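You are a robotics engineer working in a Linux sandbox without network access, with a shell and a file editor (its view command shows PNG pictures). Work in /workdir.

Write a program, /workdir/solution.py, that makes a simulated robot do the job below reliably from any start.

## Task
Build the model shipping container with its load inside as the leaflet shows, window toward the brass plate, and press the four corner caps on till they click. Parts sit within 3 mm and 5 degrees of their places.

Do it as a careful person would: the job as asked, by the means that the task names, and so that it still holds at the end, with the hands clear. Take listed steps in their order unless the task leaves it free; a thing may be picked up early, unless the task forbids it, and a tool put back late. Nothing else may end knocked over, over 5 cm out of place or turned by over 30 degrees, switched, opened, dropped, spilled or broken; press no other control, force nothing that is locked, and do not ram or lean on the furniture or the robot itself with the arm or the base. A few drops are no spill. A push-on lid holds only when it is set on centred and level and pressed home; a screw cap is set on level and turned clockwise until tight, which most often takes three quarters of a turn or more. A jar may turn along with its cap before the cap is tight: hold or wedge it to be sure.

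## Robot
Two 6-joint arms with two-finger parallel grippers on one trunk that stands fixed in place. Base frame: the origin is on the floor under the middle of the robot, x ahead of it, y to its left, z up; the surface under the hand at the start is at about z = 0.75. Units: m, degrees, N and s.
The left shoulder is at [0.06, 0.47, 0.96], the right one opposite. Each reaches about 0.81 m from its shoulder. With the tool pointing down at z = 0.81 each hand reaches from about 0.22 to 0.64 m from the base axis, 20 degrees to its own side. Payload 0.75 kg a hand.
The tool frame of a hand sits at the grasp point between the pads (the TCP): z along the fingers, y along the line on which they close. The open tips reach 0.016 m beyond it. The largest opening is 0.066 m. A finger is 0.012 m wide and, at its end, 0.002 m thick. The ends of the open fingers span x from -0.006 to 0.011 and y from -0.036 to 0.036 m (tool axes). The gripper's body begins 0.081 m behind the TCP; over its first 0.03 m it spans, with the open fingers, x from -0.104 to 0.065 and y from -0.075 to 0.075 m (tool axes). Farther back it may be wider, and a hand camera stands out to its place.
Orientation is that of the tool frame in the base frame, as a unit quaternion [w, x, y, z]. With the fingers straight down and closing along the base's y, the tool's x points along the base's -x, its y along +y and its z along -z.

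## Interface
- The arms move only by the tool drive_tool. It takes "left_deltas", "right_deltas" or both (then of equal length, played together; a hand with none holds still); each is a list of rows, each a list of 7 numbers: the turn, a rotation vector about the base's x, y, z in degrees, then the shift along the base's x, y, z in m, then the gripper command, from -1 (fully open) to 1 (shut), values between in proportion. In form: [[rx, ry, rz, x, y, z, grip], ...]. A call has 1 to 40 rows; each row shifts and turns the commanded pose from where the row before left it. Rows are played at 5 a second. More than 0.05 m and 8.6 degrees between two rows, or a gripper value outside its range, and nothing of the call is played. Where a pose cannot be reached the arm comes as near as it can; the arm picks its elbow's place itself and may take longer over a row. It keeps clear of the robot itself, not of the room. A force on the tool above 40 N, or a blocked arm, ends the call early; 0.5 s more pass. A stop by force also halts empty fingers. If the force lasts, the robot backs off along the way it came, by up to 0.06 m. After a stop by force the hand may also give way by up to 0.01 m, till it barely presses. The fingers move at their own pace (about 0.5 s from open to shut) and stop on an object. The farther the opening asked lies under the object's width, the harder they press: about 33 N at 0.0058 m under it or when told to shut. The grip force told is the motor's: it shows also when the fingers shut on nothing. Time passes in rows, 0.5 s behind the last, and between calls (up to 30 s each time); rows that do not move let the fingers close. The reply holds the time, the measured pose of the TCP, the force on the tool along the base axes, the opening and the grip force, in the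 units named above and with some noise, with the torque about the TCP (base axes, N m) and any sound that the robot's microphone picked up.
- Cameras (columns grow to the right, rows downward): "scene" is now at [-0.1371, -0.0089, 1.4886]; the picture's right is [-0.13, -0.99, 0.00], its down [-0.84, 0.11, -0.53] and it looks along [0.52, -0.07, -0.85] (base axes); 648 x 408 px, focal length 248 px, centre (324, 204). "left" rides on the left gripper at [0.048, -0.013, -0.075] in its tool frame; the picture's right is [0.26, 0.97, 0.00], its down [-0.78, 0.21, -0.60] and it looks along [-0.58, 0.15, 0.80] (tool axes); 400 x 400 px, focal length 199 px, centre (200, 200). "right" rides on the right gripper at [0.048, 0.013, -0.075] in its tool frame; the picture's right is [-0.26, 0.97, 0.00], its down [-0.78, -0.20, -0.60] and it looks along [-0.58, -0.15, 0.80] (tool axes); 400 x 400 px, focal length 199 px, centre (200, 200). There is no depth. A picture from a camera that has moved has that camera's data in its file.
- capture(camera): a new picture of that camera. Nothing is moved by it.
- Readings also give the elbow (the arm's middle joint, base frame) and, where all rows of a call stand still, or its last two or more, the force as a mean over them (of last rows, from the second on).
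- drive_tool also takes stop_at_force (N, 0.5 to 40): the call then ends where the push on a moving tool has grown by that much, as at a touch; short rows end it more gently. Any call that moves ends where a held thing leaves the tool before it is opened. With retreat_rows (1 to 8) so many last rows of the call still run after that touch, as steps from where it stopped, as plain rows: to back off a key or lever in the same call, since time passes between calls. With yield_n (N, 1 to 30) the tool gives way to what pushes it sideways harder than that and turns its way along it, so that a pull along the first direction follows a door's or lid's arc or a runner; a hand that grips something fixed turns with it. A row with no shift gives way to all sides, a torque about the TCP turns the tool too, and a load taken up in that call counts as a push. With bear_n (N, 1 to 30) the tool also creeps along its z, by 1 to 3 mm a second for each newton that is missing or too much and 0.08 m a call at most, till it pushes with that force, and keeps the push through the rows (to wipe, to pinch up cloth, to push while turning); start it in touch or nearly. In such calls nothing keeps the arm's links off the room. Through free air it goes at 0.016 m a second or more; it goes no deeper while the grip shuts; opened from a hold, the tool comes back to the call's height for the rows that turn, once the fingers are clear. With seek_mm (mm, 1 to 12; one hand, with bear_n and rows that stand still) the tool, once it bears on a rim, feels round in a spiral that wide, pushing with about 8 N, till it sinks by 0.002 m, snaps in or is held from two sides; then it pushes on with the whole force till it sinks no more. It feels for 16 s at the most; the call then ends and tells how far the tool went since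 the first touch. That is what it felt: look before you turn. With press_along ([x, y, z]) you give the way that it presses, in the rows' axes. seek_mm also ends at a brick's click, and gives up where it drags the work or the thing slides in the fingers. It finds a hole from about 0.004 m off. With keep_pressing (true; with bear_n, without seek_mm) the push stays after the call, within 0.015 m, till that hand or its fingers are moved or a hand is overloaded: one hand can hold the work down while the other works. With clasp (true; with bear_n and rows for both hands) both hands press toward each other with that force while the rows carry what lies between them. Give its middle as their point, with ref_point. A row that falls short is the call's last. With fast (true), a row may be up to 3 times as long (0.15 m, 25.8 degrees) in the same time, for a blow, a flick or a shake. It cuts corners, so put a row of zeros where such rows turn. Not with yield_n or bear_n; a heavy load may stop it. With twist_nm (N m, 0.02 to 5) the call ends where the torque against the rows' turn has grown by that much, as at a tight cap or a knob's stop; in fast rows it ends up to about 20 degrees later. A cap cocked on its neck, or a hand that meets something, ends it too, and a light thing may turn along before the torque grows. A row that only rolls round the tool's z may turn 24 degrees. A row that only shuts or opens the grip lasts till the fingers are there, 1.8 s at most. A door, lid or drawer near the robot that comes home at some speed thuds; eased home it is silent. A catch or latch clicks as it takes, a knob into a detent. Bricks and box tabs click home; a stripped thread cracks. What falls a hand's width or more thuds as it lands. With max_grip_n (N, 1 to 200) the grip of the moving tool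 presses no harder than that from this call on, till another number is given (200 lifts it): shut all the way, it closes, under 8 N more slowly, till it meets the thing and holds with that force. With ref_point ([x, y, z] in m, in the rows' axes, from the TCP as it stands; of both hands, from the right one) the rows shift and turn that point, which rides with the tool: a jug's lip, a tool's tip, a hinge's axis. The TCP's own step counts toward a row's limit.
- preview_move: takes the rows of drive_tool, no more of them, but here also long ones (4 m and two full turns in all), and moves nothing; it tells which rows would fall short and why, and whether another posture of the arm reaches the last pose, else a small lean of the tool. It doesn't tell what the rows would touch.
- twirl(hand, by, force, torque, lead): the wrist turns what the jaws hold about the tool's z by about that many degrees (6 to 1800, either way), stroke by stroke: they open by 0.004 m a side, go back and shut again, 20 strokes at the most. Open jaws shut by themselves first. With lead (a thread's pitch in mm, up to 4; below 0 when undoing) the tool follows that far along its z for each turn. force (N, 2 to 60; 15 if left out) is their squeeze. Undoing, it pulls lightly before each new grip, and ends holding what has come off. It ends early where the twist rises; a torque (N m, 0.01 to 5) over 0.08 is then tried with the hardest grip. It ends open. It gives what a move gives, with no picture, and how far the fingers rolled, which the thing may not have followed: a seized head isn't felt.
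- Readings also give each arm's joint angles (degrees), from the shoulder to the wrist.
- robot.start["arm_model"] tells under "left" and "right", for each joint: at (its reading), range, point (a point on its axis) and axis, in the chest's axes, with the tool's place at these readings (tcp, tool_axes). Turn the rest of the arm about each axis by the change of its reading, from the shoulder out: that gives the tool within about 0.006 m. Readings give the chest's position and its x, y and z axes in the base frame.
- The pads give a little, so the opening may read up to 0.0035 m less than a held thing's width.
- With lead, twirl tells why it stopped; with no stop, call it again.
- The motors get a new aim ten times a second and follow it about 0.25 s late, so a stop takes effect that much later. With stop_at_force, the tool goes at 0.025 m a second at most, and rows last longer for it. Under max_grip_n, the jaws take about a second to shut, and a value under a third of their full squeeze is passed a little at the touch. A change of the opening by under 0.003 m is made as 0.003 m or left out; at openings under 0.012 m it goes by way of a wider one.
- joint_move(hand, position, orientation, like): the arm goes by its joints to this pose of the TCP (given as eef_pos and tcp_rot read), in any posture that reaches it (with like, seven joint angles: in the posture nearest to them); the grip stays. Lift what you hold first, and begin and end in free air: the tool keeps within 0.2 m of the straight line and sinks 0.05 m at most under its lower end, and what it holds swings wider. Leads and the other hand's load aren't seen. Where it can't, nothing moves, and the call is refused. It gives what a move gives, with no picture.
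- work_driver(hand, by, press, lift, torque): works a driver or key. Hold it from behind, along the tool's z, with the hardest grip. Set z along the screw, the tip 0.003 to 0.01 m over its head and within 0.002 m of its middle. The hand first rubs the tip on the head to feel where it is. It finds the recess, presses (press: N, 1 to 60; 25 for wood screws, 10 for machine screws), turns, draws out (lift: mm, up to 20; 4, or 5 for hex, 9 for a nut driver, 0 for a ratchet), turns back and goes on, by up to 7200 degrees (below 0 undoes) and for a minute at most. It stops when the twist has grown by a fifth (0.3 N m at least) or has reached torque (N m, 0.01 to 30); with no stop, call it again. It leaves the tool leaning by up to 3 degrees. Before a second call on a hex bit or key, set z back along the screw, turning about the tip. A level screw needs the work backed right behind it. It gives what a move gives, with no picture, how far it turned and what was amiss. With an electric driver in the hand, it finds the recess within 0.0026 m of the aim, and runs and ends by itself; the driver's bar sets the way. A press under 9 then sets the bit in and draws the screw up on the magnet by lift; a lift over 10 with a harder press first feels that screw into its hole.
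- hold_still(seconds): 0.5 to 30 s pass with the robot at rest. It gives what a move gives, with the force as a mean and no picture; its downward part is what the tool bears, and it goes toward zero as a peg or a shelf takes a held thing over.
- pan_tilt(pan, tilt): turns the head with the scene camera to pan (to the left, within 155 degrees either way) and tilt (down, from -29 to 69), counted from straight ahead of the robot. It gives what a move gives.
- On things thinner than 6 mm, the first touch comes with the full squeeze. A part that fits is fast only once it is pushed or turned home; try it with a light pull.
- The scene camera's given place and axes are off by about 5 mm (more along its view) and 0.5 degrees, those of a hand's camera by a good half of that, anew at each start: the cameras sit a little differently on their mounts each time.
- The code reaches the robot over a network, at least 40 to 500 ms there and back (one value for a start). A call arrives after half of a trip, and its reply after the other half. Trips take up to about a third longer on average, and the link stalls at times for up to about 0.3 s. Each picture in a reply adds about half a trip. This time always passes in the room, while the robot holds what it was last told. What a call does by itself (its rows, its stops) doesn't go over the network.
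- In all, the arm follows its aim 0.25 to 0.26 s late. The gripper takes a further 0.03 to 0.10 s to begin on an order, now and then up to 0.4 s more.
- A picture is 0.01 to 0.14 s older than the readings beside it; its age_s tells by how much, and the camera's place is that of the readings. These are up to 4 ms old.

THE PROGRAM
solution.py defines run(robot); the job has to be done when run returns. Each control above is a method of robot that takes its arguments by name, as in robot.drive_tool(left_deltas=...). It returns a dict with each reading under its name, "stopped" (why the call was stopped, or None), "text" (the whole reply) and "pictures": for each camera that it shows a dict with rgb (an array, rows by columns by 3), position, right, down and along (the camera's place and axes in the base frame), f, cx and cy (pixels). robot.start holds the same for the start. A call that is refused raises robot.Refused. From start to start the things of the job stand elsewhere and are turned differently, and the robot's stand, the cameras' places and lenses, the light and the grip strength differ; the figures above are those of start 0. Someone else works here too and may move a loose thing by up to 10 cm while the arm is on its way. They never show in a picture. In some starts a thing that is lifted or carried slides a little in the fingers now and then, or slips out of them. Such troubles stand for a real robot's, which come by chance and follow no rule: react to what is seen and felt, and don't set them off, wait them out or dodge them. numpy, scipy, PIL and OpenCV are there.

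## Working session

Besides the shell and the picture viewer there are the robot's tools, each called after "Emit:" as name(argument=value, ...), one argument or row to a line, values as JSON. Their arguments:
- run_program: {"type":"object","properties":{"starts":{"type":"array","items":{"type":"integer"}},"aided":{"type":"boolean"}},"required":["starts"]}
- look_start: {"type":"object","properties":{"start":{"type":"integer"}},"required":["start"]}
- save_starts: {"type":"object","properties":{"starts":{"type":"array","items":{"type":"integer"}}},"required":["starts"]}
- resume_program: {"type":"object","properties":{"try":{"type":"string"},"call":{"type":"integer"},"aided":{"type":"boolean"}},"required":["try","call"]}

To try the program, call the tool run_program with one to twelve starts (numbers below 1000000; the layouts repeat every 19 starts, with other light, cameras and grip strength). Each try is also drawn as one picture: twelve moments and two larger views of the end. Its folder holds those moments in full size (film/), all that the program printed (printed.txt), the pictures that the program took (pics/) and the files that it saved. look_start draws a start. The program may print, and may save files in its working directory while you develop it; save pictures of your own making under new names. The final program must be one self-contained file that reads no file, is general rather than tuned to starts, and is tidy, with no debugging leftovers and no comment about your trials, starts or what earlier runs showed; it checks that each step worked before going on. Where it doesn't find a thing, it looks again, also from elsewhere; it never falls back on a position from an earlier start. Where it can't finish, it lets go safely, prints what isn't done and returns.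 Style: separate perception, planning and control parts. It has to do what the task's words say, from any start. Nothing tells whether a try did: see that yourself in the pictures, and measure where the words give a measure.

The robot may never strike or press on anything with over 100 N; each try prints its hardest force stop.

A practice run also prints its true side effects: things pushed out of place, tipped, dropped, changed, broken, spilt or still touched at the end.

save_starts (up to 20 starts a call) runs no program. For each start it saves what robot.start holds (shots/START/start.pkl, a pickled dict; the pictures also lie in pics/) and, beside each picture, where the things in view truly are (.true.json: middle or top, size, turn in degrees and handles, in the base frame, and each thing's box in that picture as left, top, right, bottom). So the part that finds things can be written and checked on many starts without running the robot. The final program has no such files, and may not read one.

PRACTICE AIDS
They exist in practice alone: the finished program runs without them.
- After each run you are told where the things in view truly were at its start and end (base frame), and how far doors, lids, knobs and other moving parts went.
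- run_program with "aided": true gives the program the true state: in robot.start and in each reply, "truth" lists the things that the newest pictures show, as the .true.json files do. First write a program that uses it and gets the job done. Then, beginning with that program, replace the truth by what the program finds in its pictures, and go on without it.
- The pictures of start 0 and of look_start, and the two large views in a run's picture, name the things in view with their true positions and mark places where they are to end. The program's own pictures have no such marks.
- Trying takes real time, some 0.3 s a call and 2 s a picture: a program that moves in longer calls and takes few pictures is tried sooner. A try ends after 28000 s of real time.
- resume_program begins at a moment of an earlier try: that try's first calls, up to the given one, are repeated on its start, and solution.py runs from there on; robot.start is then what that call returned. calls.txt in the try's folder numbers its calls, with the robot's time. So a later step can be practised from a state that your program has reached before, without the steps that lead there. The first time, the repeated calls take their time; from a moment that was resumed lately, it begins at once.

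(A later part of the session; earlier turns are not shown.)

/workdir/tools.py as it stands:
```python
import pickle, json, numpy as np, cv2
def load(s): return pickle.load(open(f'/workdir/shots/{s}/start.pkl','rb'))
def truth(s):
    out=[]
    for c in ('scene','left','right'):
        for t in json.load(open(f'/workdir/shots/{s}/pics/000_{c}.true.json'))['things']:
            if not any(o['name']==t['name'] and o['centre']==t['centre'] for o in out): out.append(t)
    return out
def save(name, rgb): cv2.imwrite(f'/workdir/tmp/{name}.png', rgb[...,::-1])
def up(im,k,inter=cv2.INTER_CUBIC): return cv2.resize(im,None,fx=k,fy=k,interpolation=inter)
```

View /workdir/tmp/a.png

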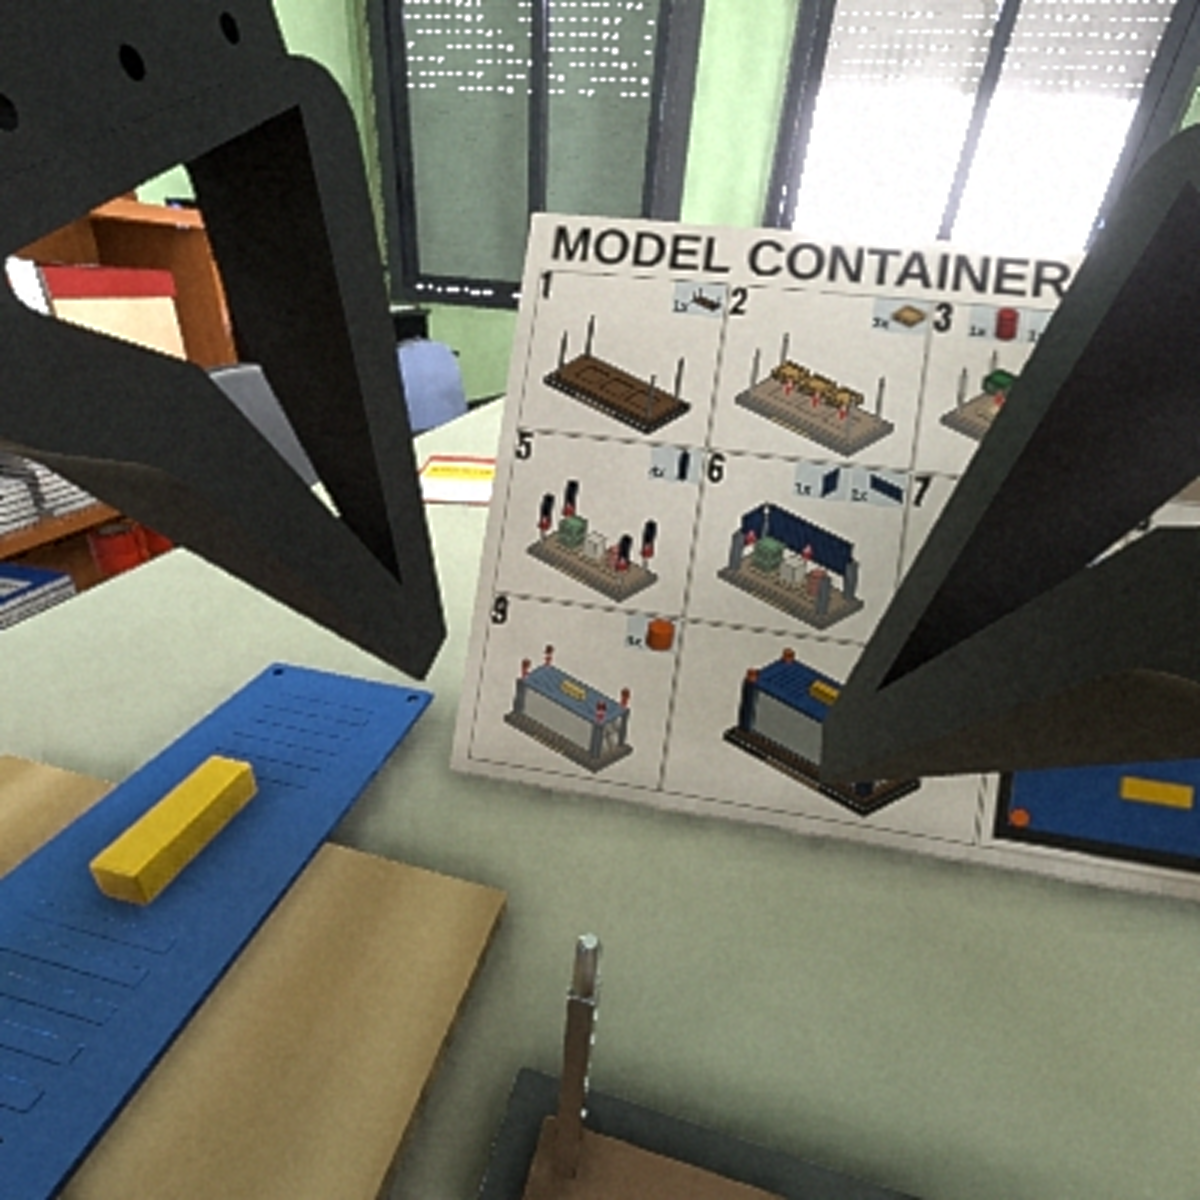

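View /workdir/tmp/b.png

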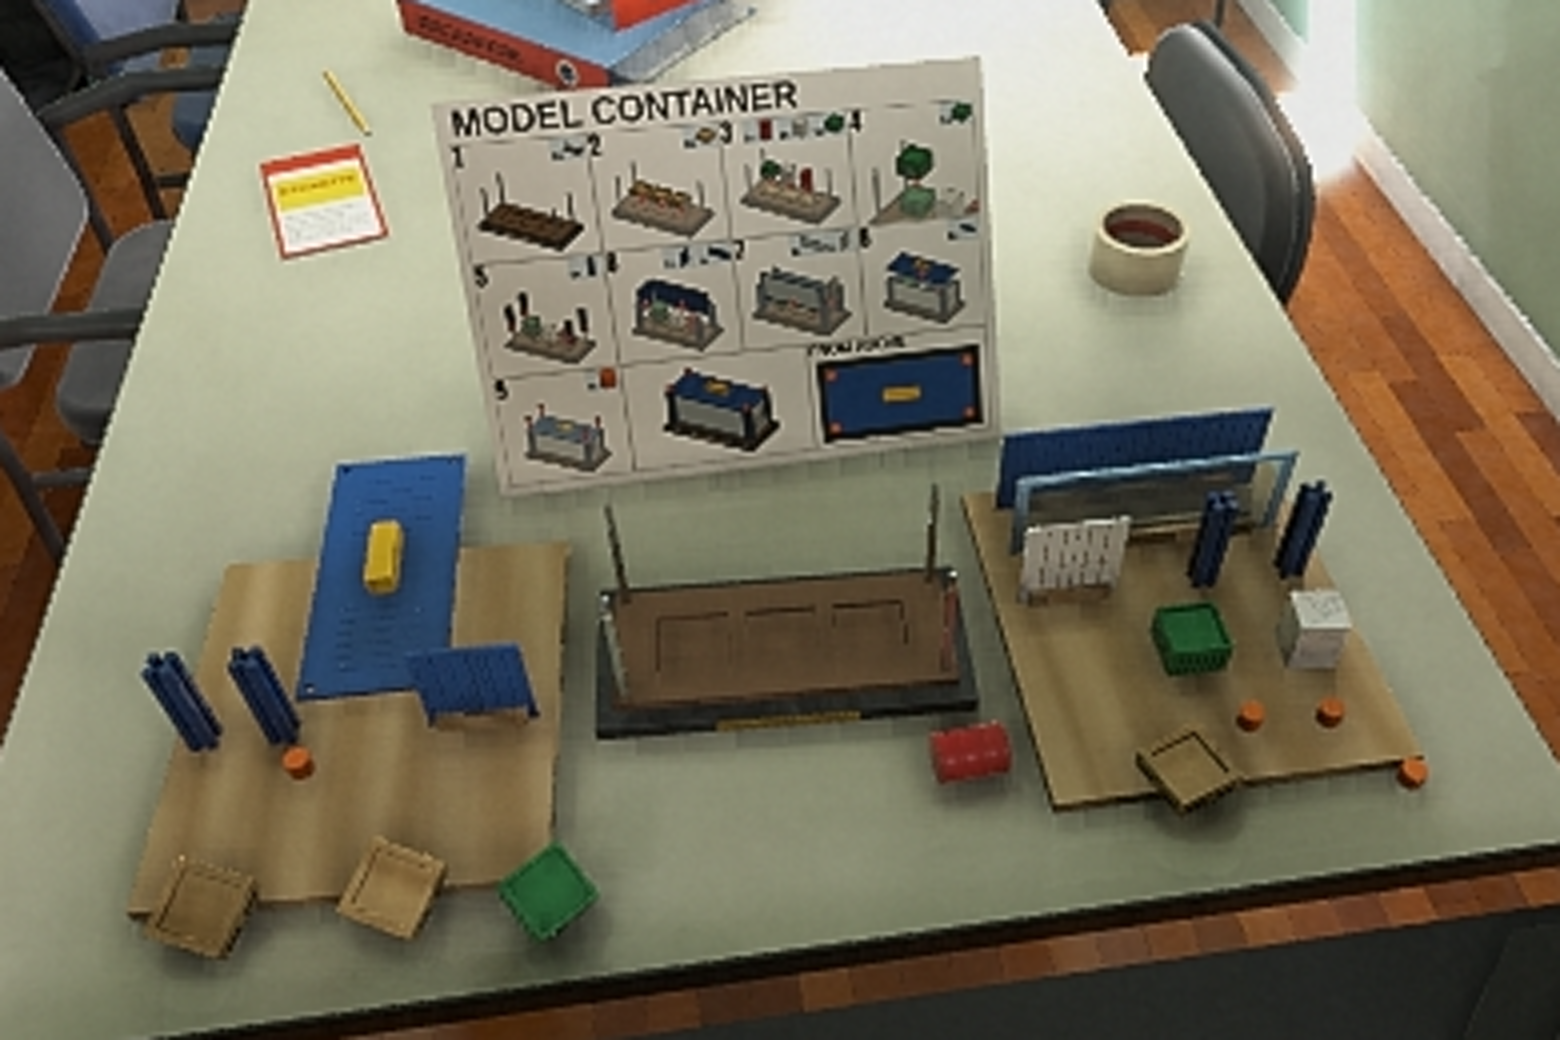

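```bash
cd /workdir; cat > explib.py <<'E'
import numpy as np, pickle, json, time, os
from scipy.spatial.transform import Rotation as Rot
def qrot(q): return Rot.from_quat([q[1],q[2],q[3],q[0]]).as_matrix()
DOWN=np.array([[-1,0,0],[0,1,0],[0,0,-1.]])
def Rz(a): return Rot.from_euler('z',a,degrees=True).as_matrix()
def Ry(a): return Rot.from_euler('y',a,degrees=True).as_matrix()
def Rx(a): return Rot.from_euler('x',a,degrees=True).as_matrix()
SIDE={'left':1,'right':-1}
L1=np.hypot(.3,.06); A1=np.degrees(np.arctan2(.3,.06)); L2=.3; L3=.2
def fk(h,q):
    s=SIDE[h]
    R=Rz(-s*q[0]); p=np.array([.06,.47*s,.96])
    R=R@Ry(q[1]); p=p+R@[.06,0,.3]
    R=R@Ry(q[2]-90); p=p+R@[.3,0,0]
    R=R@Rx(-s*q[3])@Ry(q[4])@Rx(-s*q[5]); p=p+R@[L3,0,0]
    return p,R@Ry(90)
def ik(h,p,R,near=None):
    s=SIDE[h]; w=np.array(p)-L3*R[:,2]-[.06,.47*s,.96]
    d=np.linalg.norm(w)
    if d>0.603 or d<0.15: return None
    q0=-s*np.degrees(np.arctan2(w[1],w[0])); el=np.degrees(np.arctan2(w[2],np.hypot(w[0],w[1])))
    a=np.degrees(np.arccos((L1**2+d*d-L2**2)/(2*L1*d))); b=np.degrees(np.arccos((d*d-L1**2-L2**2)/(2*L1*L2)))
    q1=A1-el-a; q2=b+90-A1
    M=(Rz(-s*q0)@Ry(q1+q2-90)).T@R@Ry(-90)
    e=Rot.from_matrix(M).as_euler('XYX',degrees=True)
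    return np.array([q0,q1,q2,-s*e[0],e[1],-s*e[2]])
def tool(az,tilt,roll=0):
    "fingers lean toward azimuth az by tilt; roll 0 = camera on the near/lower side"
    return Rz(az)@Ry(-tilt)@DOWN@Rz(roll)
class Bot:
    def __init__(s,robot):
        s.r=robot; s.last=robot.start; s.log=[('start',robot.start)]
        s.grip={'left':-1,'right':-1}
        s.cmd={h:s.pose(h) for h in SIDE}
    def pose(s,h): return np.array(s.last[h+'_eef_pos']),qrot(s.last[h+'_tcp_rot'])
    def q(s,h): return np.delete(s.last[h+'_joint angles'],2)
    def note(s,tag,r):
        if 'left_eef_pos' in r: s.last=r
        s.log.append((tag,r)); return r
    def play(s,h,poses,hold=0,quiet=False,**k):
        rows=[]; p0,R0=s.cmd[h]
        for p,R in poses:
            rows.append([*map(float,Rot.from_matrix(R@R0.T).as_rotvec(degrees=True)),*map(float,p-p0),s.grip[h]]); p0,R0=p,R
        rows+=[[0,0,0,0,0,0,s.grip[h]]]*hold
        for i in range(0,len(rows),40):
            r=s.r.drive_tool(**{h+'_deltas':rows[i:i+40]},**k)
            s.note(('go',h,p0,R0),r)
            if r['stopped']: break
        s.cmd[h]=(p0,R0)
        p1,R1=s.pose(h)
        odd=[l for l in r['text'].split('\n') if not l.startswith(('left_','right_','clock','chest','head','left joints','right joints'))]
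        if not quiet or odd or r['stopped']: print('go',h,np.round(p0,4),'err',np.round((p1-p0)*1000,1),np.round(Rot.from_matrix(R1@R0.T).as_rotvec(degrees=True),1),r['stopped'],r[h+'_contact_force'],r[h+'_gripper_width'],odd)
        return r
    def go(s,h,p,R=None,step=0.04,astep=7,**k):
        p0,R0=s.cmd[h]; R=R0 if R is None else R
        dp=np.array(p)-p0; rv=Rot.from_matrix(R@R0.T).as_rotvec(degrees=True)
        n=int(max(1,np.ceil(np.linalg.norm(dp)/step),np.ceil(np.linalg.norm(rv)/astep)))
        return s.play(h,[(p0+dp*i/n,Rot.from_rotvec(rv*i/n,degrees=True).as_matrix()@R0) for i in range(1,n+1)],**k)
    def jgo(s,h,p,R,**k):
        qa=ik(h,*s.cmd[h]); qb=ik(h,p,R)
        if qb is None or abs(qb[5])>172 or abs(qb[3])>172 or qb[4]>124 or qb[4]<12: print('unreachable',h,p,qb); return None
        if qa is None: qa=s.q(h)
        n=int(np.abs(qb-qa).sum()/7)+1
        while True:
            P=[s.cmd[h]]+[fk(h,qa+(qb-qa)*i/n) for i in range(1,n+1)]
            if all(np.linalg.norm(a[0]-b[0])<.045 and Rot.from_matrix(a[1]@b[1].T).magnitude()<np.radians(8) for a,b in zip(P,P[1:])): break
            n+=1
        return s.play(h,P[1:],**k)
    def cap(s,c):
        r=s.r.capture(camera=c); r=dict(r); r['state']=s.last
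        return s.note(('cap',c),r)
    def dump(s):
        pickle.dump(s.log,open('log.pkl','wb'))
CAM={'left':np.array([.048,-.013,-.075]),'right':np.array([.048,.013,-.075])}
ALONG={'left':np.array([-.58,.15,.8]),'right':np.array([-.58,-.15,.8])}
E
python3 -c "
from explib import *
from tools import *
for s in (0,1,5):
  st=load(s)
  for h in SIDE:
    m=st['arm_model'][h]; q=np.delete(m['at'],2)
    p,R=fk(h,q); print(np.round(p-st[h+'_eef_pos'],4),np.round(Rot.from_matrix(R@qrot(st[h+'_tcp_rot']).T).as_rotvec(degrees=True),2), np.round(ik(h,p,R)-q,2))
    c=st['pictures'][h]; Rt=qrot(st[h+'_tcp_rot']); print('   ',np.round(Rt.T@(c['position']-np.array(st[h+'_eef_pos'])),4),np.round(Rt.T@np.array([c['right'],c['down'],c['along']]).T,3).T.tolist())
"
cat explib.py > solution.py; cat >> solution.py <<'E'
def run(robot):
    b=Bot(robot)
    h='right'
    b.jgo('left',[0.3,0.45,1.05],DOWN)
    p=np.array([0.45,-0.12,0.93]); R=tool(40,20,180-40)
    b.jgo(h,p,R); b.cap(h)
    for i in range(3): b.go(h,p)
    b.cap(h)
    for ax in range(3):
        for d in [1]*8+[-1]*16+[1]*8:
            p=p.copy(); p[ax]+=d*0.001
            b.go(h,p,quiet=True)
            if round(p[ax]*1000)%4==0: b.cap(h)
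    b.dump()
E
```

```text
[ 0.     -0.0002 -0.0002] [ 0.    0.04 -0.  ] [ 0.  0. -0. -0.  0.  0.]
    [ 0.0491 -0.0131 -0.0746] [[0.256, 0.967, -0.0], [-0.776, 0.205, -0.596], [-0.576, 0.153, 0.803]]
[ 0.0003  0.0006 -0.0002] [-0.06  0.02  0.09] [ 0. -0.  0. -0.  0.  0.]
    [ 0.0486  0.0131 -0.0744] [[-0.256, 0.967, 0.001], [-0.776, -0.205, -0.596], [-0.576, -0.153, 0.803]]
[ 0.0005 -0.0004 -0.0003] [-0.05  0.05 -0.01] [ 0. -0.  0. -0. -0.  0.]
    [ 0.0482 -0.0137 -0.0745] [[0.257, 0.966, -0.0], [-0.776, 0.206, -0.596], [-0.575, 0.153, 0.803]]
[ 0.0002  0.0003 -0.0004] [0.   0.11 0.08] [ 0.  0.  0.  0. -0. -0.]
    [ 0.0486  0.0127 -0.0743] [[-0.256, 0.967, -0.001], [-0.777, -0.206, -0.595], [-0.575, -0.152, 0.804]]
[ 0.     -0.0004 -0.0005] [-0.05  0.02  0.  ] [ 0. -0.  0. -0. -0.  0.]
    [ 0.0482 -0.0121 -0.0744] [[0.256, 0.967, 0.002], [-0.776, 0.206, -0.596], [-0.576, 0.151, 0.803]]
[ 0.0005  0.0005 -0.0001] [0.   0.13 0.07] [ 0. -0.  0. -0. -0.  0.]
    [ 0.0479  0.013  -0.0748] [[-0.256, 0.967, 0.001], [-0.777, -0.205, -0.595], [-0.575, -0.153, 0.804]]
```

Emit:
run_program(
  starts=[13],
)

```text
start 13: the program ran to its end; ended at 91 s after 127 calls; force stops 0; side effects: none; picture: runs/004_start13/film.png
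truly, at the start (base frame, m): model plinth middle [0.492, -0.058, 0.811], turned -93.0 degrees; model pallet middle [0.33, 0.322, 0.768], turned -113.0 degrees; model pallet middle [0.325, 0.206, 0.769], turned 64.0 degrees; model pallet middle [0.337, -0.313, 0.77], turned -70.0 degrees; model fruit bin middle [0.306, 0.111, 0.772], turned 126.0 degrees; model fruit bin middle [0.438, -0.346, 0.778], turned -90.0 degrees; model marble block middle [0.43, -0.433, 0.785], turned 83.0 degrees; model drum middle [0.373, -0.172, 0.768], turned 3.0 degrees; corner post middle [0.466, 0.343, 0.804], turned -93.0 degrees; corner post middle [0.508, -0.45, 0.804], turned -90.0 degrees; corner post middle [0.463, 0.29, 0.804], turned -93.0 degrees; corner post middle [0.508, -0.38, 0.804], turned -90.0 degrees; long ribbed wall middle [0.608, -0.35, 0.796], turned -90.0 degrees; short ribbed wall middle [0.456, 0.156, 0.796], turned -93.0 degrees; door panel middle [0.508, -0.275, 0.796], turned -90.0 degrees; window panel middle [0.558, -0.35, 0.796], turned -90.0 degrees
truly, at the end (base frame, m): model plinth middle [0.492, -0.058, 0.811], turned -93.0 degrees; model pallet middle [0.33, 0.322, 0.768], turned -113.0 degrees; model pallet middle [0.325, 0.206, 0.769], turned 64.0 degrees; model pallet middle [0.337, -0.313, 0.77], turned -70.0 degrees; model fruit bin middle [0.306, 0.111, 0.772], turned 126.0 degrees; model fruit bin middle [0.438, -0.346, 0.778], turned -90.0 degrees; model marble block middle [0.43, -0.433, 0.785], turned 83.0 degrees; model drum middle [0.373, -0.172, 0.768], turned 3.0 degrees; corner post middle [0.466, 0.343, 0.804], turned -93.0 degrees; corner post middle [0.508, -0.45, 0.804], turned -90.0 degrees; corner post middle [0.463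, 0.29, 0.804], turned -93.0 degrees; corner post middle [0.508, -0.38, 0.804], turned -90.0 degrees; long ribbed wall middle [0.608, -0.35, 0.796], turned -90.0 degrees; short ribbed wall middle [0.456, 0.156, 0.796], turned -93.0 degrees; door panel middle [0.508, -0.275, 0.796], turned -90.0 degrees; window panel middle [0.558, -0.35, 0.796], turned -90.0 degrees
go left [0.3  0.45 1.05] err [-0.7 -1.8  4.2] [-0.7  0.7  0.3] None [2.3, -0.3, 2.2] 0.066 []
go right [ 0.45 -0.12  0.93] err [-1.7 -0.2  3.4] [-1.  -0.3 -0.2] None [0.1, 0.2, 1.2] 0.066 []
go right [ 0.45 -0.12  0.93] err [-1.5 -0.4  3.1] [-1.1 -0.5 -0.2] None [0.3, 0.7, 0.6] 0.066 []
go right [ 0.45 -0.12  0.93] err [-1.6 -0.5  2.9] [-1.1 -0.5 -0.2] None [0.0, 0.6, 1.4] 0.066 []
go right [ 0.45 -0.12  0.93] err [-1.7 -0.5  2.7] [-1.2 -0.5 -0.3] None [0.1, 0.3, 1.4] 0.066 []
```

```bash
cd /workdir; python3 -c "
from explib import *
from tools import *
L=pickle.load(open('runs/004_start13/log.pkl','rb'))
p0=np.array([0.45,-0.12,0.93]); k=0
for t,r in L[7:]:
    if t[0]=='go':
        k+=1
        if k%2==1: print(np.round((t[2]-p0)*1000,1),np.round((r['right_eef_pos']-p0)*1000,1),np.round(Rot.from_matrix(qrot(r['right_tcp_rot'])@t[3].T).as_rotvec(degrees=True),1),np.round(np.delete(r['right_joint angles'],2)-ik('right',t[2],t[3]),1),r['right_contact_force'])
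im=[r for t,r in L if t[0]=='cap'][0]['pictures']['right']['rgb']
save('a',up(im,3))
"
```

```text
[1. 0. 0.] [-1.6 -0.7  1.9] [-1.1 -0.4 -0.2] [ 0.7 -0.2 -0.2 -1.7  0.9  1.4] [-1.1, 0.1, 1.6]
[3. 0. 0.] [-0.6 -1.7 -0.8] [-1.4 -0.2 -0.3] [ 0.7 -0.1  0.2 -1.8  0.7  1.6] [-2.9, -2.3, 0.0]
[5. 0. 0.] [ 1.1 -1.4 -0.7] [-1.3  0.  -0.3] [ 0.6 -0.   0.2 -1.4  0.7  1.5] [-3.0, -2.8, -1.0]
[7. 0. 0.] [ 3.  -2.9 -1.2] [-1.3  0.  -0.3] [ 0.5 -0.2  0.5 -1.4  0.6  1.3] [-3.3, -2.4, -0.5]
[7. 0. 0.] [ 3.8 -2.2 -1. ] [-1.3  0.  -0.3] [ 0.5 -0.1  0.2 -1.4  0.8  1.2] [-1.0, -1.4, -0.4]
[5. 0. 0.] [ 3.8 -2.2 -1.1] [-1.3  0.  -0.3] [ 0.3  0.2 -0.2 -1.3  0.9  1. ] [0.4, 0.8, 0.2]
[3. 0. 0.] [ 2.5 -2.5 -2.3] [-1.4  0.3 -0.4] [ 0.2  0.5 -0.4 -1.3  1.   1. ] [1.9, 1.7, 1.0]
[1. 0. 0.] [ 0.7 -2.  -3.9] [-1.4  0.4 -0.4] [ 0.2  0.7 -0.5 -1.2  1.1  1. ] [2.8, 1.9, 1.1]
[-1.  0.  0.] [-1.1 -1.7 -5.1] [-1.5  0.5 -0.3] [ 0.2  1.  -0.8 -1.2  1.1  1. ] [3.7, 2.5, 0.7]
[-3.  0.  0.] [-3.3 -2.6 -8.9] [-1.8  0.7 -0.4] [ 0.2  1.2 -0.5 -1.1  1.   0.9] [3.7, 3.1, -0.7]
[-5.  0.  0.] [ -5.3  -3.5 -10.9] [-2.   0.9 -0.4] [ 0.1  1.4 -0.4 -1.1  1.   0.9] [3.7, 4.3, -0.9]
[-7.  0.  0.] [ -7.5  -2.6 -10.6] [-2.   0.9 -0.5] [ 0.2  1.4 -0.5 -1.2  1.   1. ] [4.7, 3.6, 0.1]
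[-7.  0.  0.] [ -8.3  -3.2 -10.6] [-2.   0.9 -0.4] [ 0.2  1.2 -0.2 -1.2  0.9  1. ] [3.2, 2.3, -0.2]
[-5.  0.  0.] [ -8.2  -3.1 -10.3] [-1.8  0.8 -0.4] [ 0.4  0.9  0.2 -1.2  0.8  1.2] [-1.0, -0.8, -0.9]
[-3.  0.  0.] [-6.9 -2.2 -7.6] [-1.7  0.7 -0.3] [ 0.6  0.7  0.2 -1.3  0.8  1.3] [-2.8, -0.7, -1.5]
[-1.  0.  0.] [-5.5 -2.8 -6.7] [-1.7  0.5 -0.3] [ 0.5  0.4  0.4 -1.4  0.6  1.3] [-2.3, -0.6, -1.3]
[0. 1. 0.] [-3.5 -1.4 -3.3] [-1.5  0.2 -0.4] [ 0.5  0.1  0.3 -1.4  0.7  1.2] [-2.1, -2.0, -0.1]
[0. 3. 0.] [-2.4 -0.3 -1. ] [-1.3  0.  -0.3] [ 0.3 -0.1  0.3 -1.3  0.7  1. ] [-3.4, -2.8, -0.7]
[0. 5. 0.] [-1.4  0.7 -1.1] [-1.3  0.1 -0.5] [ 0.1 -0.1  0.3 -1.2  0.7  0.9] [-2.7, -2.0, -0.7]
[0. 7. 0.] [-2.7  3.3 -1.5] [-1.2  0.1 -0.4] [ 0.3 -0.1  0.5 -1.2  0.6  1.1] [-2.8, -2.8, 0.4]
[0. 7. 0.] [-2.4  4.  -0.9] [-1.2  0.1 -0.4] [ 0.3 -0.1  0.2 -1.2  0.8  1.1] [0.3, -0.9, -0.1]
[0. 5. 0.] [-2.4  4.  -1. ] [-1.2  0.1 -0.4] [ 0.4  0.2 -0.2 -1.2  1.   1.3] [0.8, -0.9, 1.1]
[0. 3. 0.] [-2.6  3.5 -1.4] [-1.2  0.1 -0.4] [ 0.6  0.5 -0.5 -1.3  1.1  1.5] [0.9, 1.5, 0.5]
[0. 1. 0.] [-2.4  1.3 -3.6] [-1.4  0.3 -0.3] [ 0.6  0.7 -0.5 -1.4  1.1  1.4] [2.1, 1.8, 0.3]
[ 0. -1.  0.] [-1.6 -1.  -5.3] [-1.5  0.3 -0.4] [ 0.6  0.9 -0.6 -1.5  0.9  1.4] [3.0, 2.7, 0.8]
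[ 0. -3.  0.] [-2.  -3.6 -8.7] [-1.7  0.5 -0.3] [ 0.6  1.1 -0.4 -1.5  0.9  1.3] [3.2, 2.4, -0.6]
[ 0. -5.  0.] [ -2.8  -5.4 -10. ] [-1.9  0.8 -0.4] [ 0.6  1.4 -0.4 -1.4  0.9  1.4] [3.3, 3.0, -1.5]
[ 0. -7.  0.] [ -2.5  -6.9 -10.7] [-2.   0.7 -0.3] [ 0.7  1.5 -0.6 -1.5  1.   1.4] [2.4, 3.6, -1.0]
[ 0. -7.  0.] [ -2.1  -7.8 -10.2] [-2.   0.7 -0.3] [ 0.6  1.4 -0.5 -1.4  1.   1.3] [3.1, 2.8, 0.2]
[ 0. -5.  0.] [ -2.3  -8.  -10.3] [-1.9  0.8 -0.4] [ 0.4  1.1 -0.  -1.3  0.7  1.1] [2.8, 2.4, -1.1]
[ 0. -3.  0.] [-2.3 -7.7 -9.9] [-1.9  0.8 -0.4] [ 0.2  0.8  0.4 -1.3  0.6  1. ] [1.0, -0.9, -1.1]
[ 0. -1.  0.] [-2.7 -6.1 -8.8] [-1.7  0.7 -0.5] [ 0.2  0.6  0.6 -1.2  0.5  1. ] [-1.0, -1.7, -1.4]
[0. 0. 1.] [-2.5 -4.2 -5.7] [-1.6  0.6 -0.5] [ 0.2  0.5  0.3 -1.2  0.7  1. ] [-2.1, -2.2, -1.4]
[0. 0. 3.] [-2.5 -3.7 -4.4] [-1.6  0.6 -0.3] [ 0.3  0.6  0.3 -1.2  0.7  1.1] [-2.1, -2.0, -0.5]
[0. 0. 5.] [-2.9 -4.  -4.2] [-1.8  0.8 -0.4] [ 0.3  0.8  0.4 -1.3  0.5  1.1] [0.2, -1.5, -1.9]
[0. 0. 7.] [-2.4 -3.6 -2.4] [-1.8  0.8 -0.4] [ 0.3  0.8  0.3 -1.3  0.5  1.1] [-0.6, -0.5, -1.1]
[0. 0. 7.] [-2.7 -3.8 -2.1] [-1.8  0.7 -0.4] [ 0.3  0.8  0.2 -1.3  0.7  1.1] [-0.6, -1.8, -1.0]
[0. 0. 5.] [-2.4 -3.3 -2.1] [-1.8  0.7 -0.4] [ 0.3  0.7 -0.  -1.3  1.   1.1] [0.0, -0.1, 0.2]
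[0. 0. 3.] [-1.9 -2.9 -1.5] [-1.5  0.5 -0.3] [ 0.3  0.5 -0.2 -1.2  1.1  1.1] [1.6, 0.8, -0.2]
[0. 0. 1.] [-1.3 -2.1 -1.8] [-1.4  0.3 -0.3] [ 0.3  0.4 -0.2 -1.2  0.9  1. ] [2.7, 1.2, 0.5]
[ 0.  0. -1.] [-1.2 -1.9 -2.2] [-1.2  0.1 -0.4] [ 0.3  0.3 -0.2 -1.2  0.9  1.1] [0.5, 2.4, 0.8]
[ 0.  0. -3.] [-1.1 -1.7 -2.4] [-1.2  0.  -0.4] [ 0.3  0.2 -0.4 -1.2  1.1  1.1] [-0.5, -0.8, 1.3]
[ 0.  0. -5.] [-0.8 -1.3 -2.7] [-1.  -0.1 -0.4] [ 0.3  0.  -0.5 -1.2  1.1  1.1] [0.7, 1.1, 1.3]
[ 0.  0. -7.] [-0.4 -0.9 -3.7] [-0.9 -0.2 -0.5] [ 0.3 -0.1 -0.5 -1.2  1.1  1.1] [0.9, 0.8, 2.1]
[ 0.  0. -7.] [-0.5 -1.4 -4.7] [-0.9 -0.2 -0.4] [ 0.3 -0.1 -0.4 -1.2  0.9  1.1] [0.9, 0.6, 1.4]
[ 0.  0. -5.] [-0.9 -1.6 -5. ] [-1.  -0.1 -0.4] [ 0.3  0.1 -0.2 -1.2  0.7  1.1] [-0.3, 0.7, 0.4]
[ 0.  0. -3.] [-1.4 -2.1 -5.4] [-1.2  0.  -0.4] [ 0.3  0.3 -0.  -1.2  0.5  1.1] [-0.7, -0.1, -0.1]
[ 0.  0. -1.] [-2.3 -2.8 -5.9] [-1.5  0.2 -0.5] [ 0.3  0.4  0.2 -1.2  0.6  1.1] [-1.4, -0.6, -0.3]
```

View /workdir/tmp/a.png

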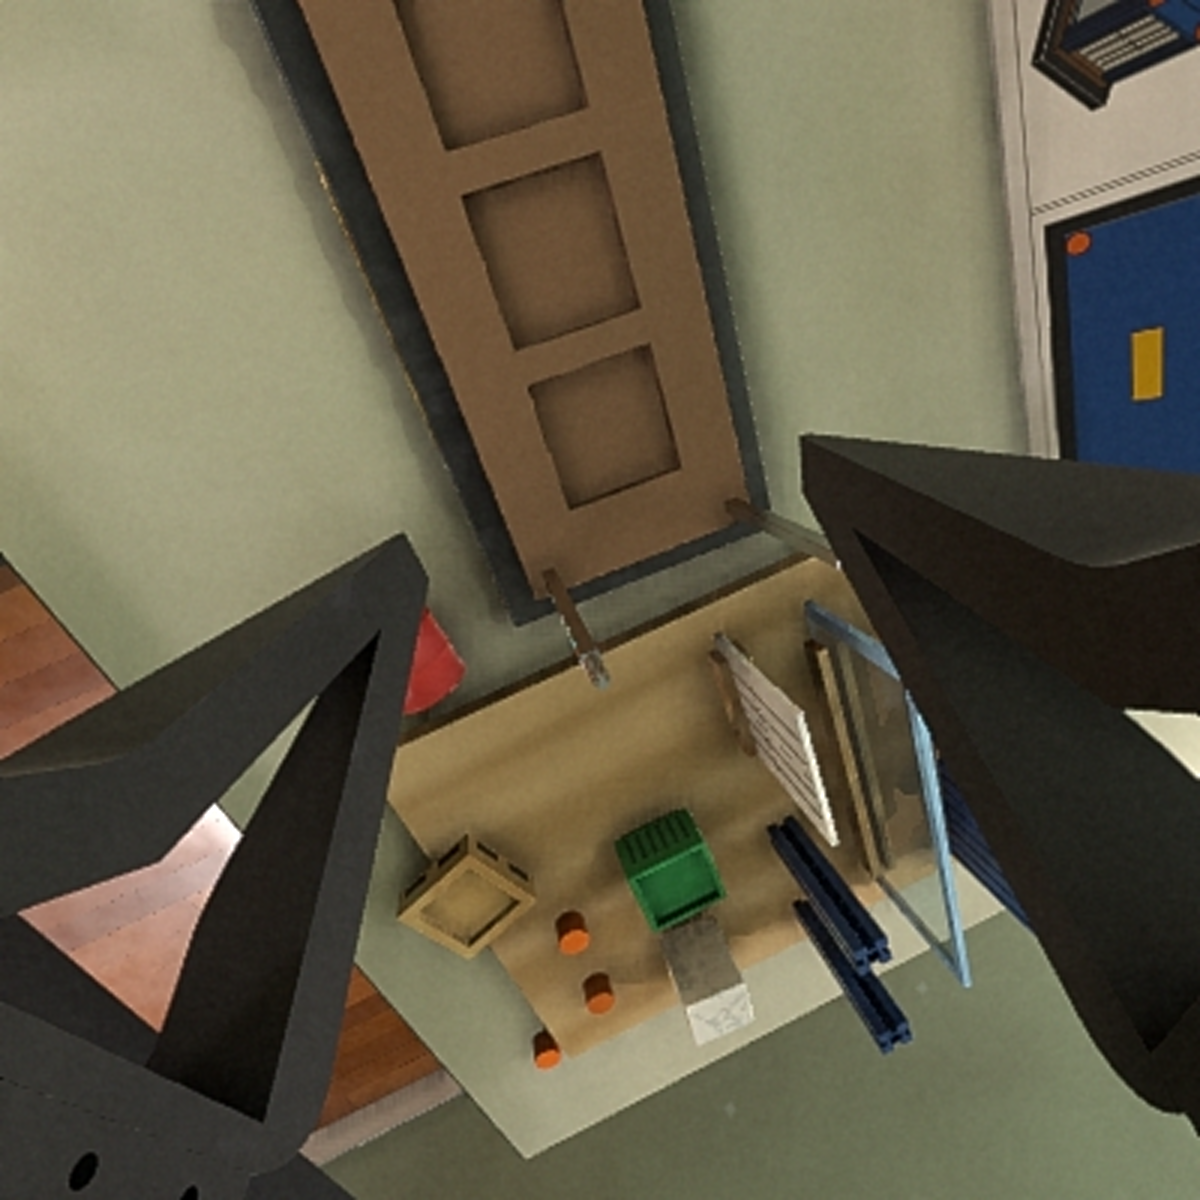

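```bash
cd /workdir; cat explib.py > solution.py; cat >> solution.py <<'E'
def az_of(h,p): return np.degrees(np.arctan2(p[1]-.47*SIDE[h],p[0]-.06))
def look_pose(h,target,dist,tilt,roll,daz=0,zmin=0.9,off=(0,0,0)):
    R=tool(az_of(h,target)+daz,tilt,roll)
    d=ALONG[h]+off; d=d/np.linalg.norm(d)
    while True:
        p=np.array(target)-R@(CAM[h]+dist*d)
        low=min((p+R@v)[2] for v in ([0,.036,.016],[0,-.036,.016],[-.104,.075,-.081],[-.104,-.075,-.081],[.065,.075,-.081],[.065,-.075,-.081]))
        if low>zmin: return p,R
        dist+=.005
def run(robot):
    b=Bot(robot); rng=np.random.default_rng(0)
    T={}
    for t in robot.start['truth']: T.setdefault(t['name'],[]).append(np.array(t['centre']))
    b.jgo('left',[0.3,0.45,1.05],DOWN); b.jgo('right',[0.3,-0.45,1.05],DOWN); b.cap('scene')
    pl=T['model plinth'][0]*[1,1,0]+[0,0,.77]
    def visit(h,p,R,tag):
        q=ik(h,p,R)
        if q is None or abs(q[5])>170 or abs(q[3])>120 or not 15<q[4]<122: return False
        c=b.cmd[h]
        if c[0][2]<0.99 and ik(h,c[0]+[0,0,0.99-c[0][2]],c[1]) is not None: b.go(h,c[0]+[0,0,0.99-c[0][2]],quiet=True)
        hi=p+[0,0,max(0,.99-p[2])]
        if ik(h,hi,R) is not None:
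            b.jgo(h,hi,R,quiet=True)
            if p[2]<.99: b.go(h,p,quiet=True)
        else: b.jgo(h,p,R,quiet=True)
        r=b.cap(h); r['tag']=tag; return True
    for h in ('right','left'):
        n=0
        while n<24:
            p,R=look_pose(h,pl+[rng.uniform(-.05,.05),rng.uniform(-.08,.08),0],rng.uniform(.15,.33),rng.uniform(0,55),rng.uniform(-180,180),rng.uniform(-50,50),0.9,(.3,0,.2))
            if p[0]>.58 or p[2]>1.15 or p[0]<.25: continue
            n+=visit(h,p,R,'plinth')
        if h=='right':
            objs=[('pallet',[.337,-.313,.77],.81),('bin',[.438,-.346,.785],.865),('post',[.508,-.38,.84],.87),('door',[.508,-.275,.81],.87),('window',[.558,-.3,.8],.87),('drum',[.373,-.172,.77],.82),('cap',[.36,-.39,.77],.82),('marble',[.43,-.433,.79],.85)]
        else:
            objs=[('roof',[.58,.2,.77],.86),('short',[.456,.156,.8],.87),('pallet',[.325,.206,.77],.81),('bin',[.306,.111,.77],.815),('post',[.463,.29,.84],.87)]
        for name,c,zmin in objs:
            n=0
            for k in range(300):
                p,R=look_pose(h,c,.07,rng.uniform(-10,35),n*90+rng.uniform(-30,30)+k*3,0,zmin,(.35,0,.2))
                n+=visit(h,p,R,name)
                if n==4: break
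        b.go(h,b.cmd[h][0]+[-.02,0,.08],quiet=True)
        b.jgo(h,[0.3,0.45*SIDE[h],1.05],DOWN)
    b.dump()
E
```

```text
(no output)
```

Emit:
run_program(
  starts=[13],
  aided=true,
)

```text
start 13: the program ran to its end; ended at 938 s after 425 calls; force stops 0; side effects: none; picture: runs/005_start13/film.png
truly, at the start (base frame, m): model plinth middle [0.492, -0.058, 0.811], turned -93.0 degrees; model pallet middle [0.33, 0.322, 0.768], turned -113.0 degrees; model pallet middle [0.325, 0.206, 0.769], turned 64.0 degrees; model pallet middle [0.337, -0.313, 0.77], turned -70.0 degrees; model fruit bin middle [0.306, 0.111, 0.772], turned 126.0 degrees; model fruit bin middle [0.438, -0.346, 0.778], turned -90.0 degrees; model marble block middle [0.43, -0.433, 0.785], turned 83.0 degrees; model drum middle [0.373, -0.172, 0.768], turned 3.0 degrees; corner post middle [0.466, 0.343, 0.804], turned -93.0 degrees; corner post middle [0.508, -0.45, 0.804], turned -90.0 degrees; corner post middle [0.463, 0.29, 0.804], turned -93.0 degrees; corner post middle [0.508, -0.38, 0.804], turned -90.0 degrees; long ribbed wall middle [0.608, -0.35, 0.796], turned -90.0 degrees; short ribbed wall middle [0.456, 0.156, 0.796], turned -93.0 degrees; door panel middle [0.508, -0.275, 0.796], turned -90.0 degrees; window panel middle [0.558, -0.35, 0.796], turned -90.0 degrees
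truly, at the end (base frame, m): model plinth middle [0.492, -0.058, 0.811], turned -93.0 degrees; model pallet middle [0.33, 0.322, 0.768], turned -113.0 degrees; model pallet middle [0.325, 0.206, 0.769], turned 64.0 degrees; model pallet middle [0.337, -0.313, 0.77], turned -70.0 degrees; model fruit bin middle [0.306, 0.111, 0.772], turned 126.0 degrees; model fruit bin middle [0.438, -0.346, 0.778], turned -90.0 degrees; model marble block middle [0.43, -0.433, 0.785], turned 83.0 degrees; model drum middle [0.373, -0.172, 0.768], turned 3.0 degrees; corner post middle [0.466, 0.343, 0.804], turned -93.0 degrees; corner post middle [0.508, -0.45, 0.804], turned -90.0 degrees; corner post middle [0.463, 0.29, 0.804], turned -93.0 degrees; corner post middle [0.508, -0.38, 0.804], turned -90.0 degrees; long ribbed wall middle [0.608, -0.35, 0.796], turned -90.0 degrees; short ribbed wall middle [0.456, 0.156, 0.796], turned -93.0 degrees; door panel middle [0.508, -0.275, 0.796], turned -90.0 degrees; window panel middle [0.558, -0.35, 0.796], turned -90.0 degrees
go left [0.3  0.45 1.05] err [-0.7 -1.8  4.2] [-0.7  0.7  0.3] None [2.3, -0.3, 2.2] 0.066 []
go right [ 0.3  -0.45  1.05] err [0.6 1.6 2.8] [0.7 0.5 0.1] None [2.3, 0.2, 1.3] 0.066 []
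unreachable right [ 0.40428928 -0.31896652  0.99      ] [  6.67230626 -12.54607367 131.35481732  59.30504244  39.76601496
 174.47977675]
go right [ 0.5084 -0.0729  0.99  ] err [ 1.6 -0.4 -7.9] [-1.7  1.5  0.2] None [-2.3, -1.9, 1.0] 0.066 ['right hand out of reach, approached as far as the arm can: row 1 (row 1: the arm is stretched; short by 0.005 m and 0.0 degrees)']
go right [ 0.3  -0.45  1.05] err [-3.9  0.5 -5. ] [0.5 0.5 0.3] None [-1.4, 0.0, -0.9] 0.066 []
go left [0.3  0.45 1.05] err [1.5 0.2 5. ] [-1.1  0.3  0.2] None [2.3, 0.3, 1.5] 0.066 []
```

```bash
cd /workdir; ls -la --time-style=full-iso runs/005_start13/pics | awk '{print $7,$9}' | grep png | sed -n '1,12p;60,66p'; sed -n 1,30p runs/005_start13/calls.txt | tr '\n' ';'; python3 -c "
import cv2,scipy,numpy; print(cv2.__version__,scipy.__version__,numpy.__version__)"; which gcc g++ cc; ls /usr/local/lib/python3.13/site-packages; python3 -c "
from tools import *
L=pickle.load(open('runs/005_start13/log.pkl','rb'))
C=[(r['tag'],t[1],r['pictures'][t[1]]['rgb']) for t,r in L if t[0]=='cap' and 'tag' in r]
print([(i,c[0],c[1][0]) for i,c in enumerate(C)])
def mont(idx,name,nc=4):
    ims=[C[i][2].copy() for i in idx]
    for i,im in zip(idx,ims): cv2.putText(im,str(i),(5,20),0,.7,(255,255,0),2)
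    while len(ims)%nc: ims.append(ims[0]*0)
    save(name,np.vstack([np.hstack(ims[i:i+nc]) for i in range(0,len(ims),nc)]))
mont(range(24,40),'a'); mont(range(40,56),'b'); mont(range(80,100),'c',5)
"
```

```text
00:00:00.000000000 000_left.png
00:00:00.000000000 000_right.png
00:00:00.000000000 000_scene.png
00:00:00.000000000 005_scene.png
00:00:00.000000000 011_right.png
00:00:00.000000000 018_right.png
00:00:00.000000000 023_right.png
00:00:00.000000000 029_right.png
00:00:00.000000000 036_right.png
00:00:00.000000000 041_right.png
00:00:00.000000000 044_right.png
00:00:00.000000000 049_right.png
00:00:00.000000000 278_right.png
00:00:00.000000000 284_left.png
00:00:00.000000000 287_left.png
00:00:00.000000000 293_left.png
00:00:00.000000000 298_left.png
00:00:00.000000000 303_left.png
00:00:00.000000000 309_left.png
1 6.4 s drive_tool;2 12.5 s drive_tool;3 12.6 s capture;4 21.2 s drive_tool;5 25.3 s drive_tool;6 26.3 s drive_tool;7 26.3 s capture;8 27.5 s drive_tool;9 36.0 s drive_tool;10 41.2 s drive_tool;11 42.0 s drive_tool;12 42.1 s capture;13 43.0 s drive_tool;14 46.5 s drive_tool;15 47.5 s drive_tool;16 47.6 s capture;17 48.7 s drive_tool;18 57.2 s drive_tool;19 60.6 s drive_tool;20 61.6 s drive_tool;21 61.6 s capture;22 62.7 s drive_tool;23 71.3 s drive_tool;24 72.5 s drive_tool;25 73.4 s drive_tool;26 73.5 s capture;27 74.5 s drive_tool;28 79.6 s drive_tool;29 80.3 s drive_tool;30 80.4 s capture;4.12.0 1.16.1 2.3.5
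[(0, 'plinth', 'r'), (1, 'plinth', 'r'), (2, 'plinth', 'r'), (3, 'plinth', 'r'), (4, 'plinth', 'r'), (5, 'plinth', 'r'), (6, 'plinth', 'r'), (7, 'plinth', 'r'), (8, 'plinth', 'r'), (9, 'plinth', 'r'), (10, 'plinth', 'r'), (11, 'plinth', 'r'), (12, 'plinth', 'r'), (13, 'plinth', 'r'), (14, 'plinth', 'r'), (15, 'plinth', 'r'), (16, 'plinth', 'r'), (17, 'plinth', 'r'), (18, 'plinth', 'r'), (19, 'plinth', 'r'), (20, 'plinth', 'r'), (21, 'plinth', 'r'), (22, 'plinth', 'r'), (23, 'plinth', 'r'), (24, 'pallet', 'r'), (25, 'pallet', 'r'), (26, 'pallet', 'r'), (27, 'pallet', 'r'), (28, 'bin', 'r'), (29, 'bin', 'r'), (30, 'bin', 'r'), (31, 'bin', 'r'), (32, 'post', 'r'), (33, 'post', 'r'), (34, 'post', 'r'), (35, 'post', 'r'), (36, 'door', 'r'), (37, 'door', 'r'), (38, 'door', 'r'), (39, 'door', 'r'), (40, 'window', 'r'), (41, 'window', 'r'), (42, 'window', 'r'), (43, 'window', 'r'), (44, 'drum', 'r'), (45, 'drum', 'r'), (46, 'drum', 'r'), (47, 'drum', 'r'), (48, 'cap', 'r'), (49, 'cap', 'r'), (50, 'cap', 'r'), (51, 'cap', 'r'), (52, 'marble', 'r'), (53, 'marble', 'r'), (54, 'marble', 'r'), (55, 'marble', 'r'), (56, 'plinth', 'l'), (57, 'plinth', 'l'), (58, 'plinth', 'l'), (59, 'plinth', 'l'), (60, 'plinth', 'l'), (61, 'plinth', 'l'), (62, 'plinth', 'l'), (63, 'plinth', 'l'), (64, 'plinth', 'l'), (65, 'plinth', 'l'), (66, 'plinth', 'l'), (67, 'plinth', 'l'), (68, 'plinth', 'l'), (69, 'plinth', 'l'), (70, 'plinth', 'l'), (71, 'plinth', 'l'), (72, 'plinth', 'l'), (73, 'plinth', 'l'), (74, 'plinth', 'l'), (75, 'plinth', 'l'), (76, 'plinth', 'l'), (77, 'plinth', 'l'), (78, 'plinth', 'l'), (79, 'plinth', 'l'), (80, 'roof', 'l'), (81, 'roof', 'l'), (82, 'roof', 'l'), (83, 'roof', 'l'), (84, 'short', 'l'), (85, 'short', 'l'), (86, 'short', 'l'), (87, 'short', 'l'), (88, 'pallet', 'l'), (89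, 'pallet', 'l'), (90, 'pallet', 'l'), (91, 'pallet', 'l'), (92, 'bin', 'l'), (93, 'bin', 'l'), (94, 'bin', 'l'), (95, 'bin', 'l'), (96, 'post', 'l'), (97, 'post', 'l'), (98, 'post', 'l'), (99, 'post', 'l')]which: no gcc in (/usr/local/sbin:/usr/local/bin:/usr/sbin:/usr/bin:/sbin:/bin)
which: no g++ in (/usr/local/sbin:/usr/local/bin:/usr/sbin:/usr/bin:/sbin:/bin)
which: no cc in (/usr/local/sbin:/usr/local/bin:/usr/sbin:/usr/bin:/sbin:/bin)
```

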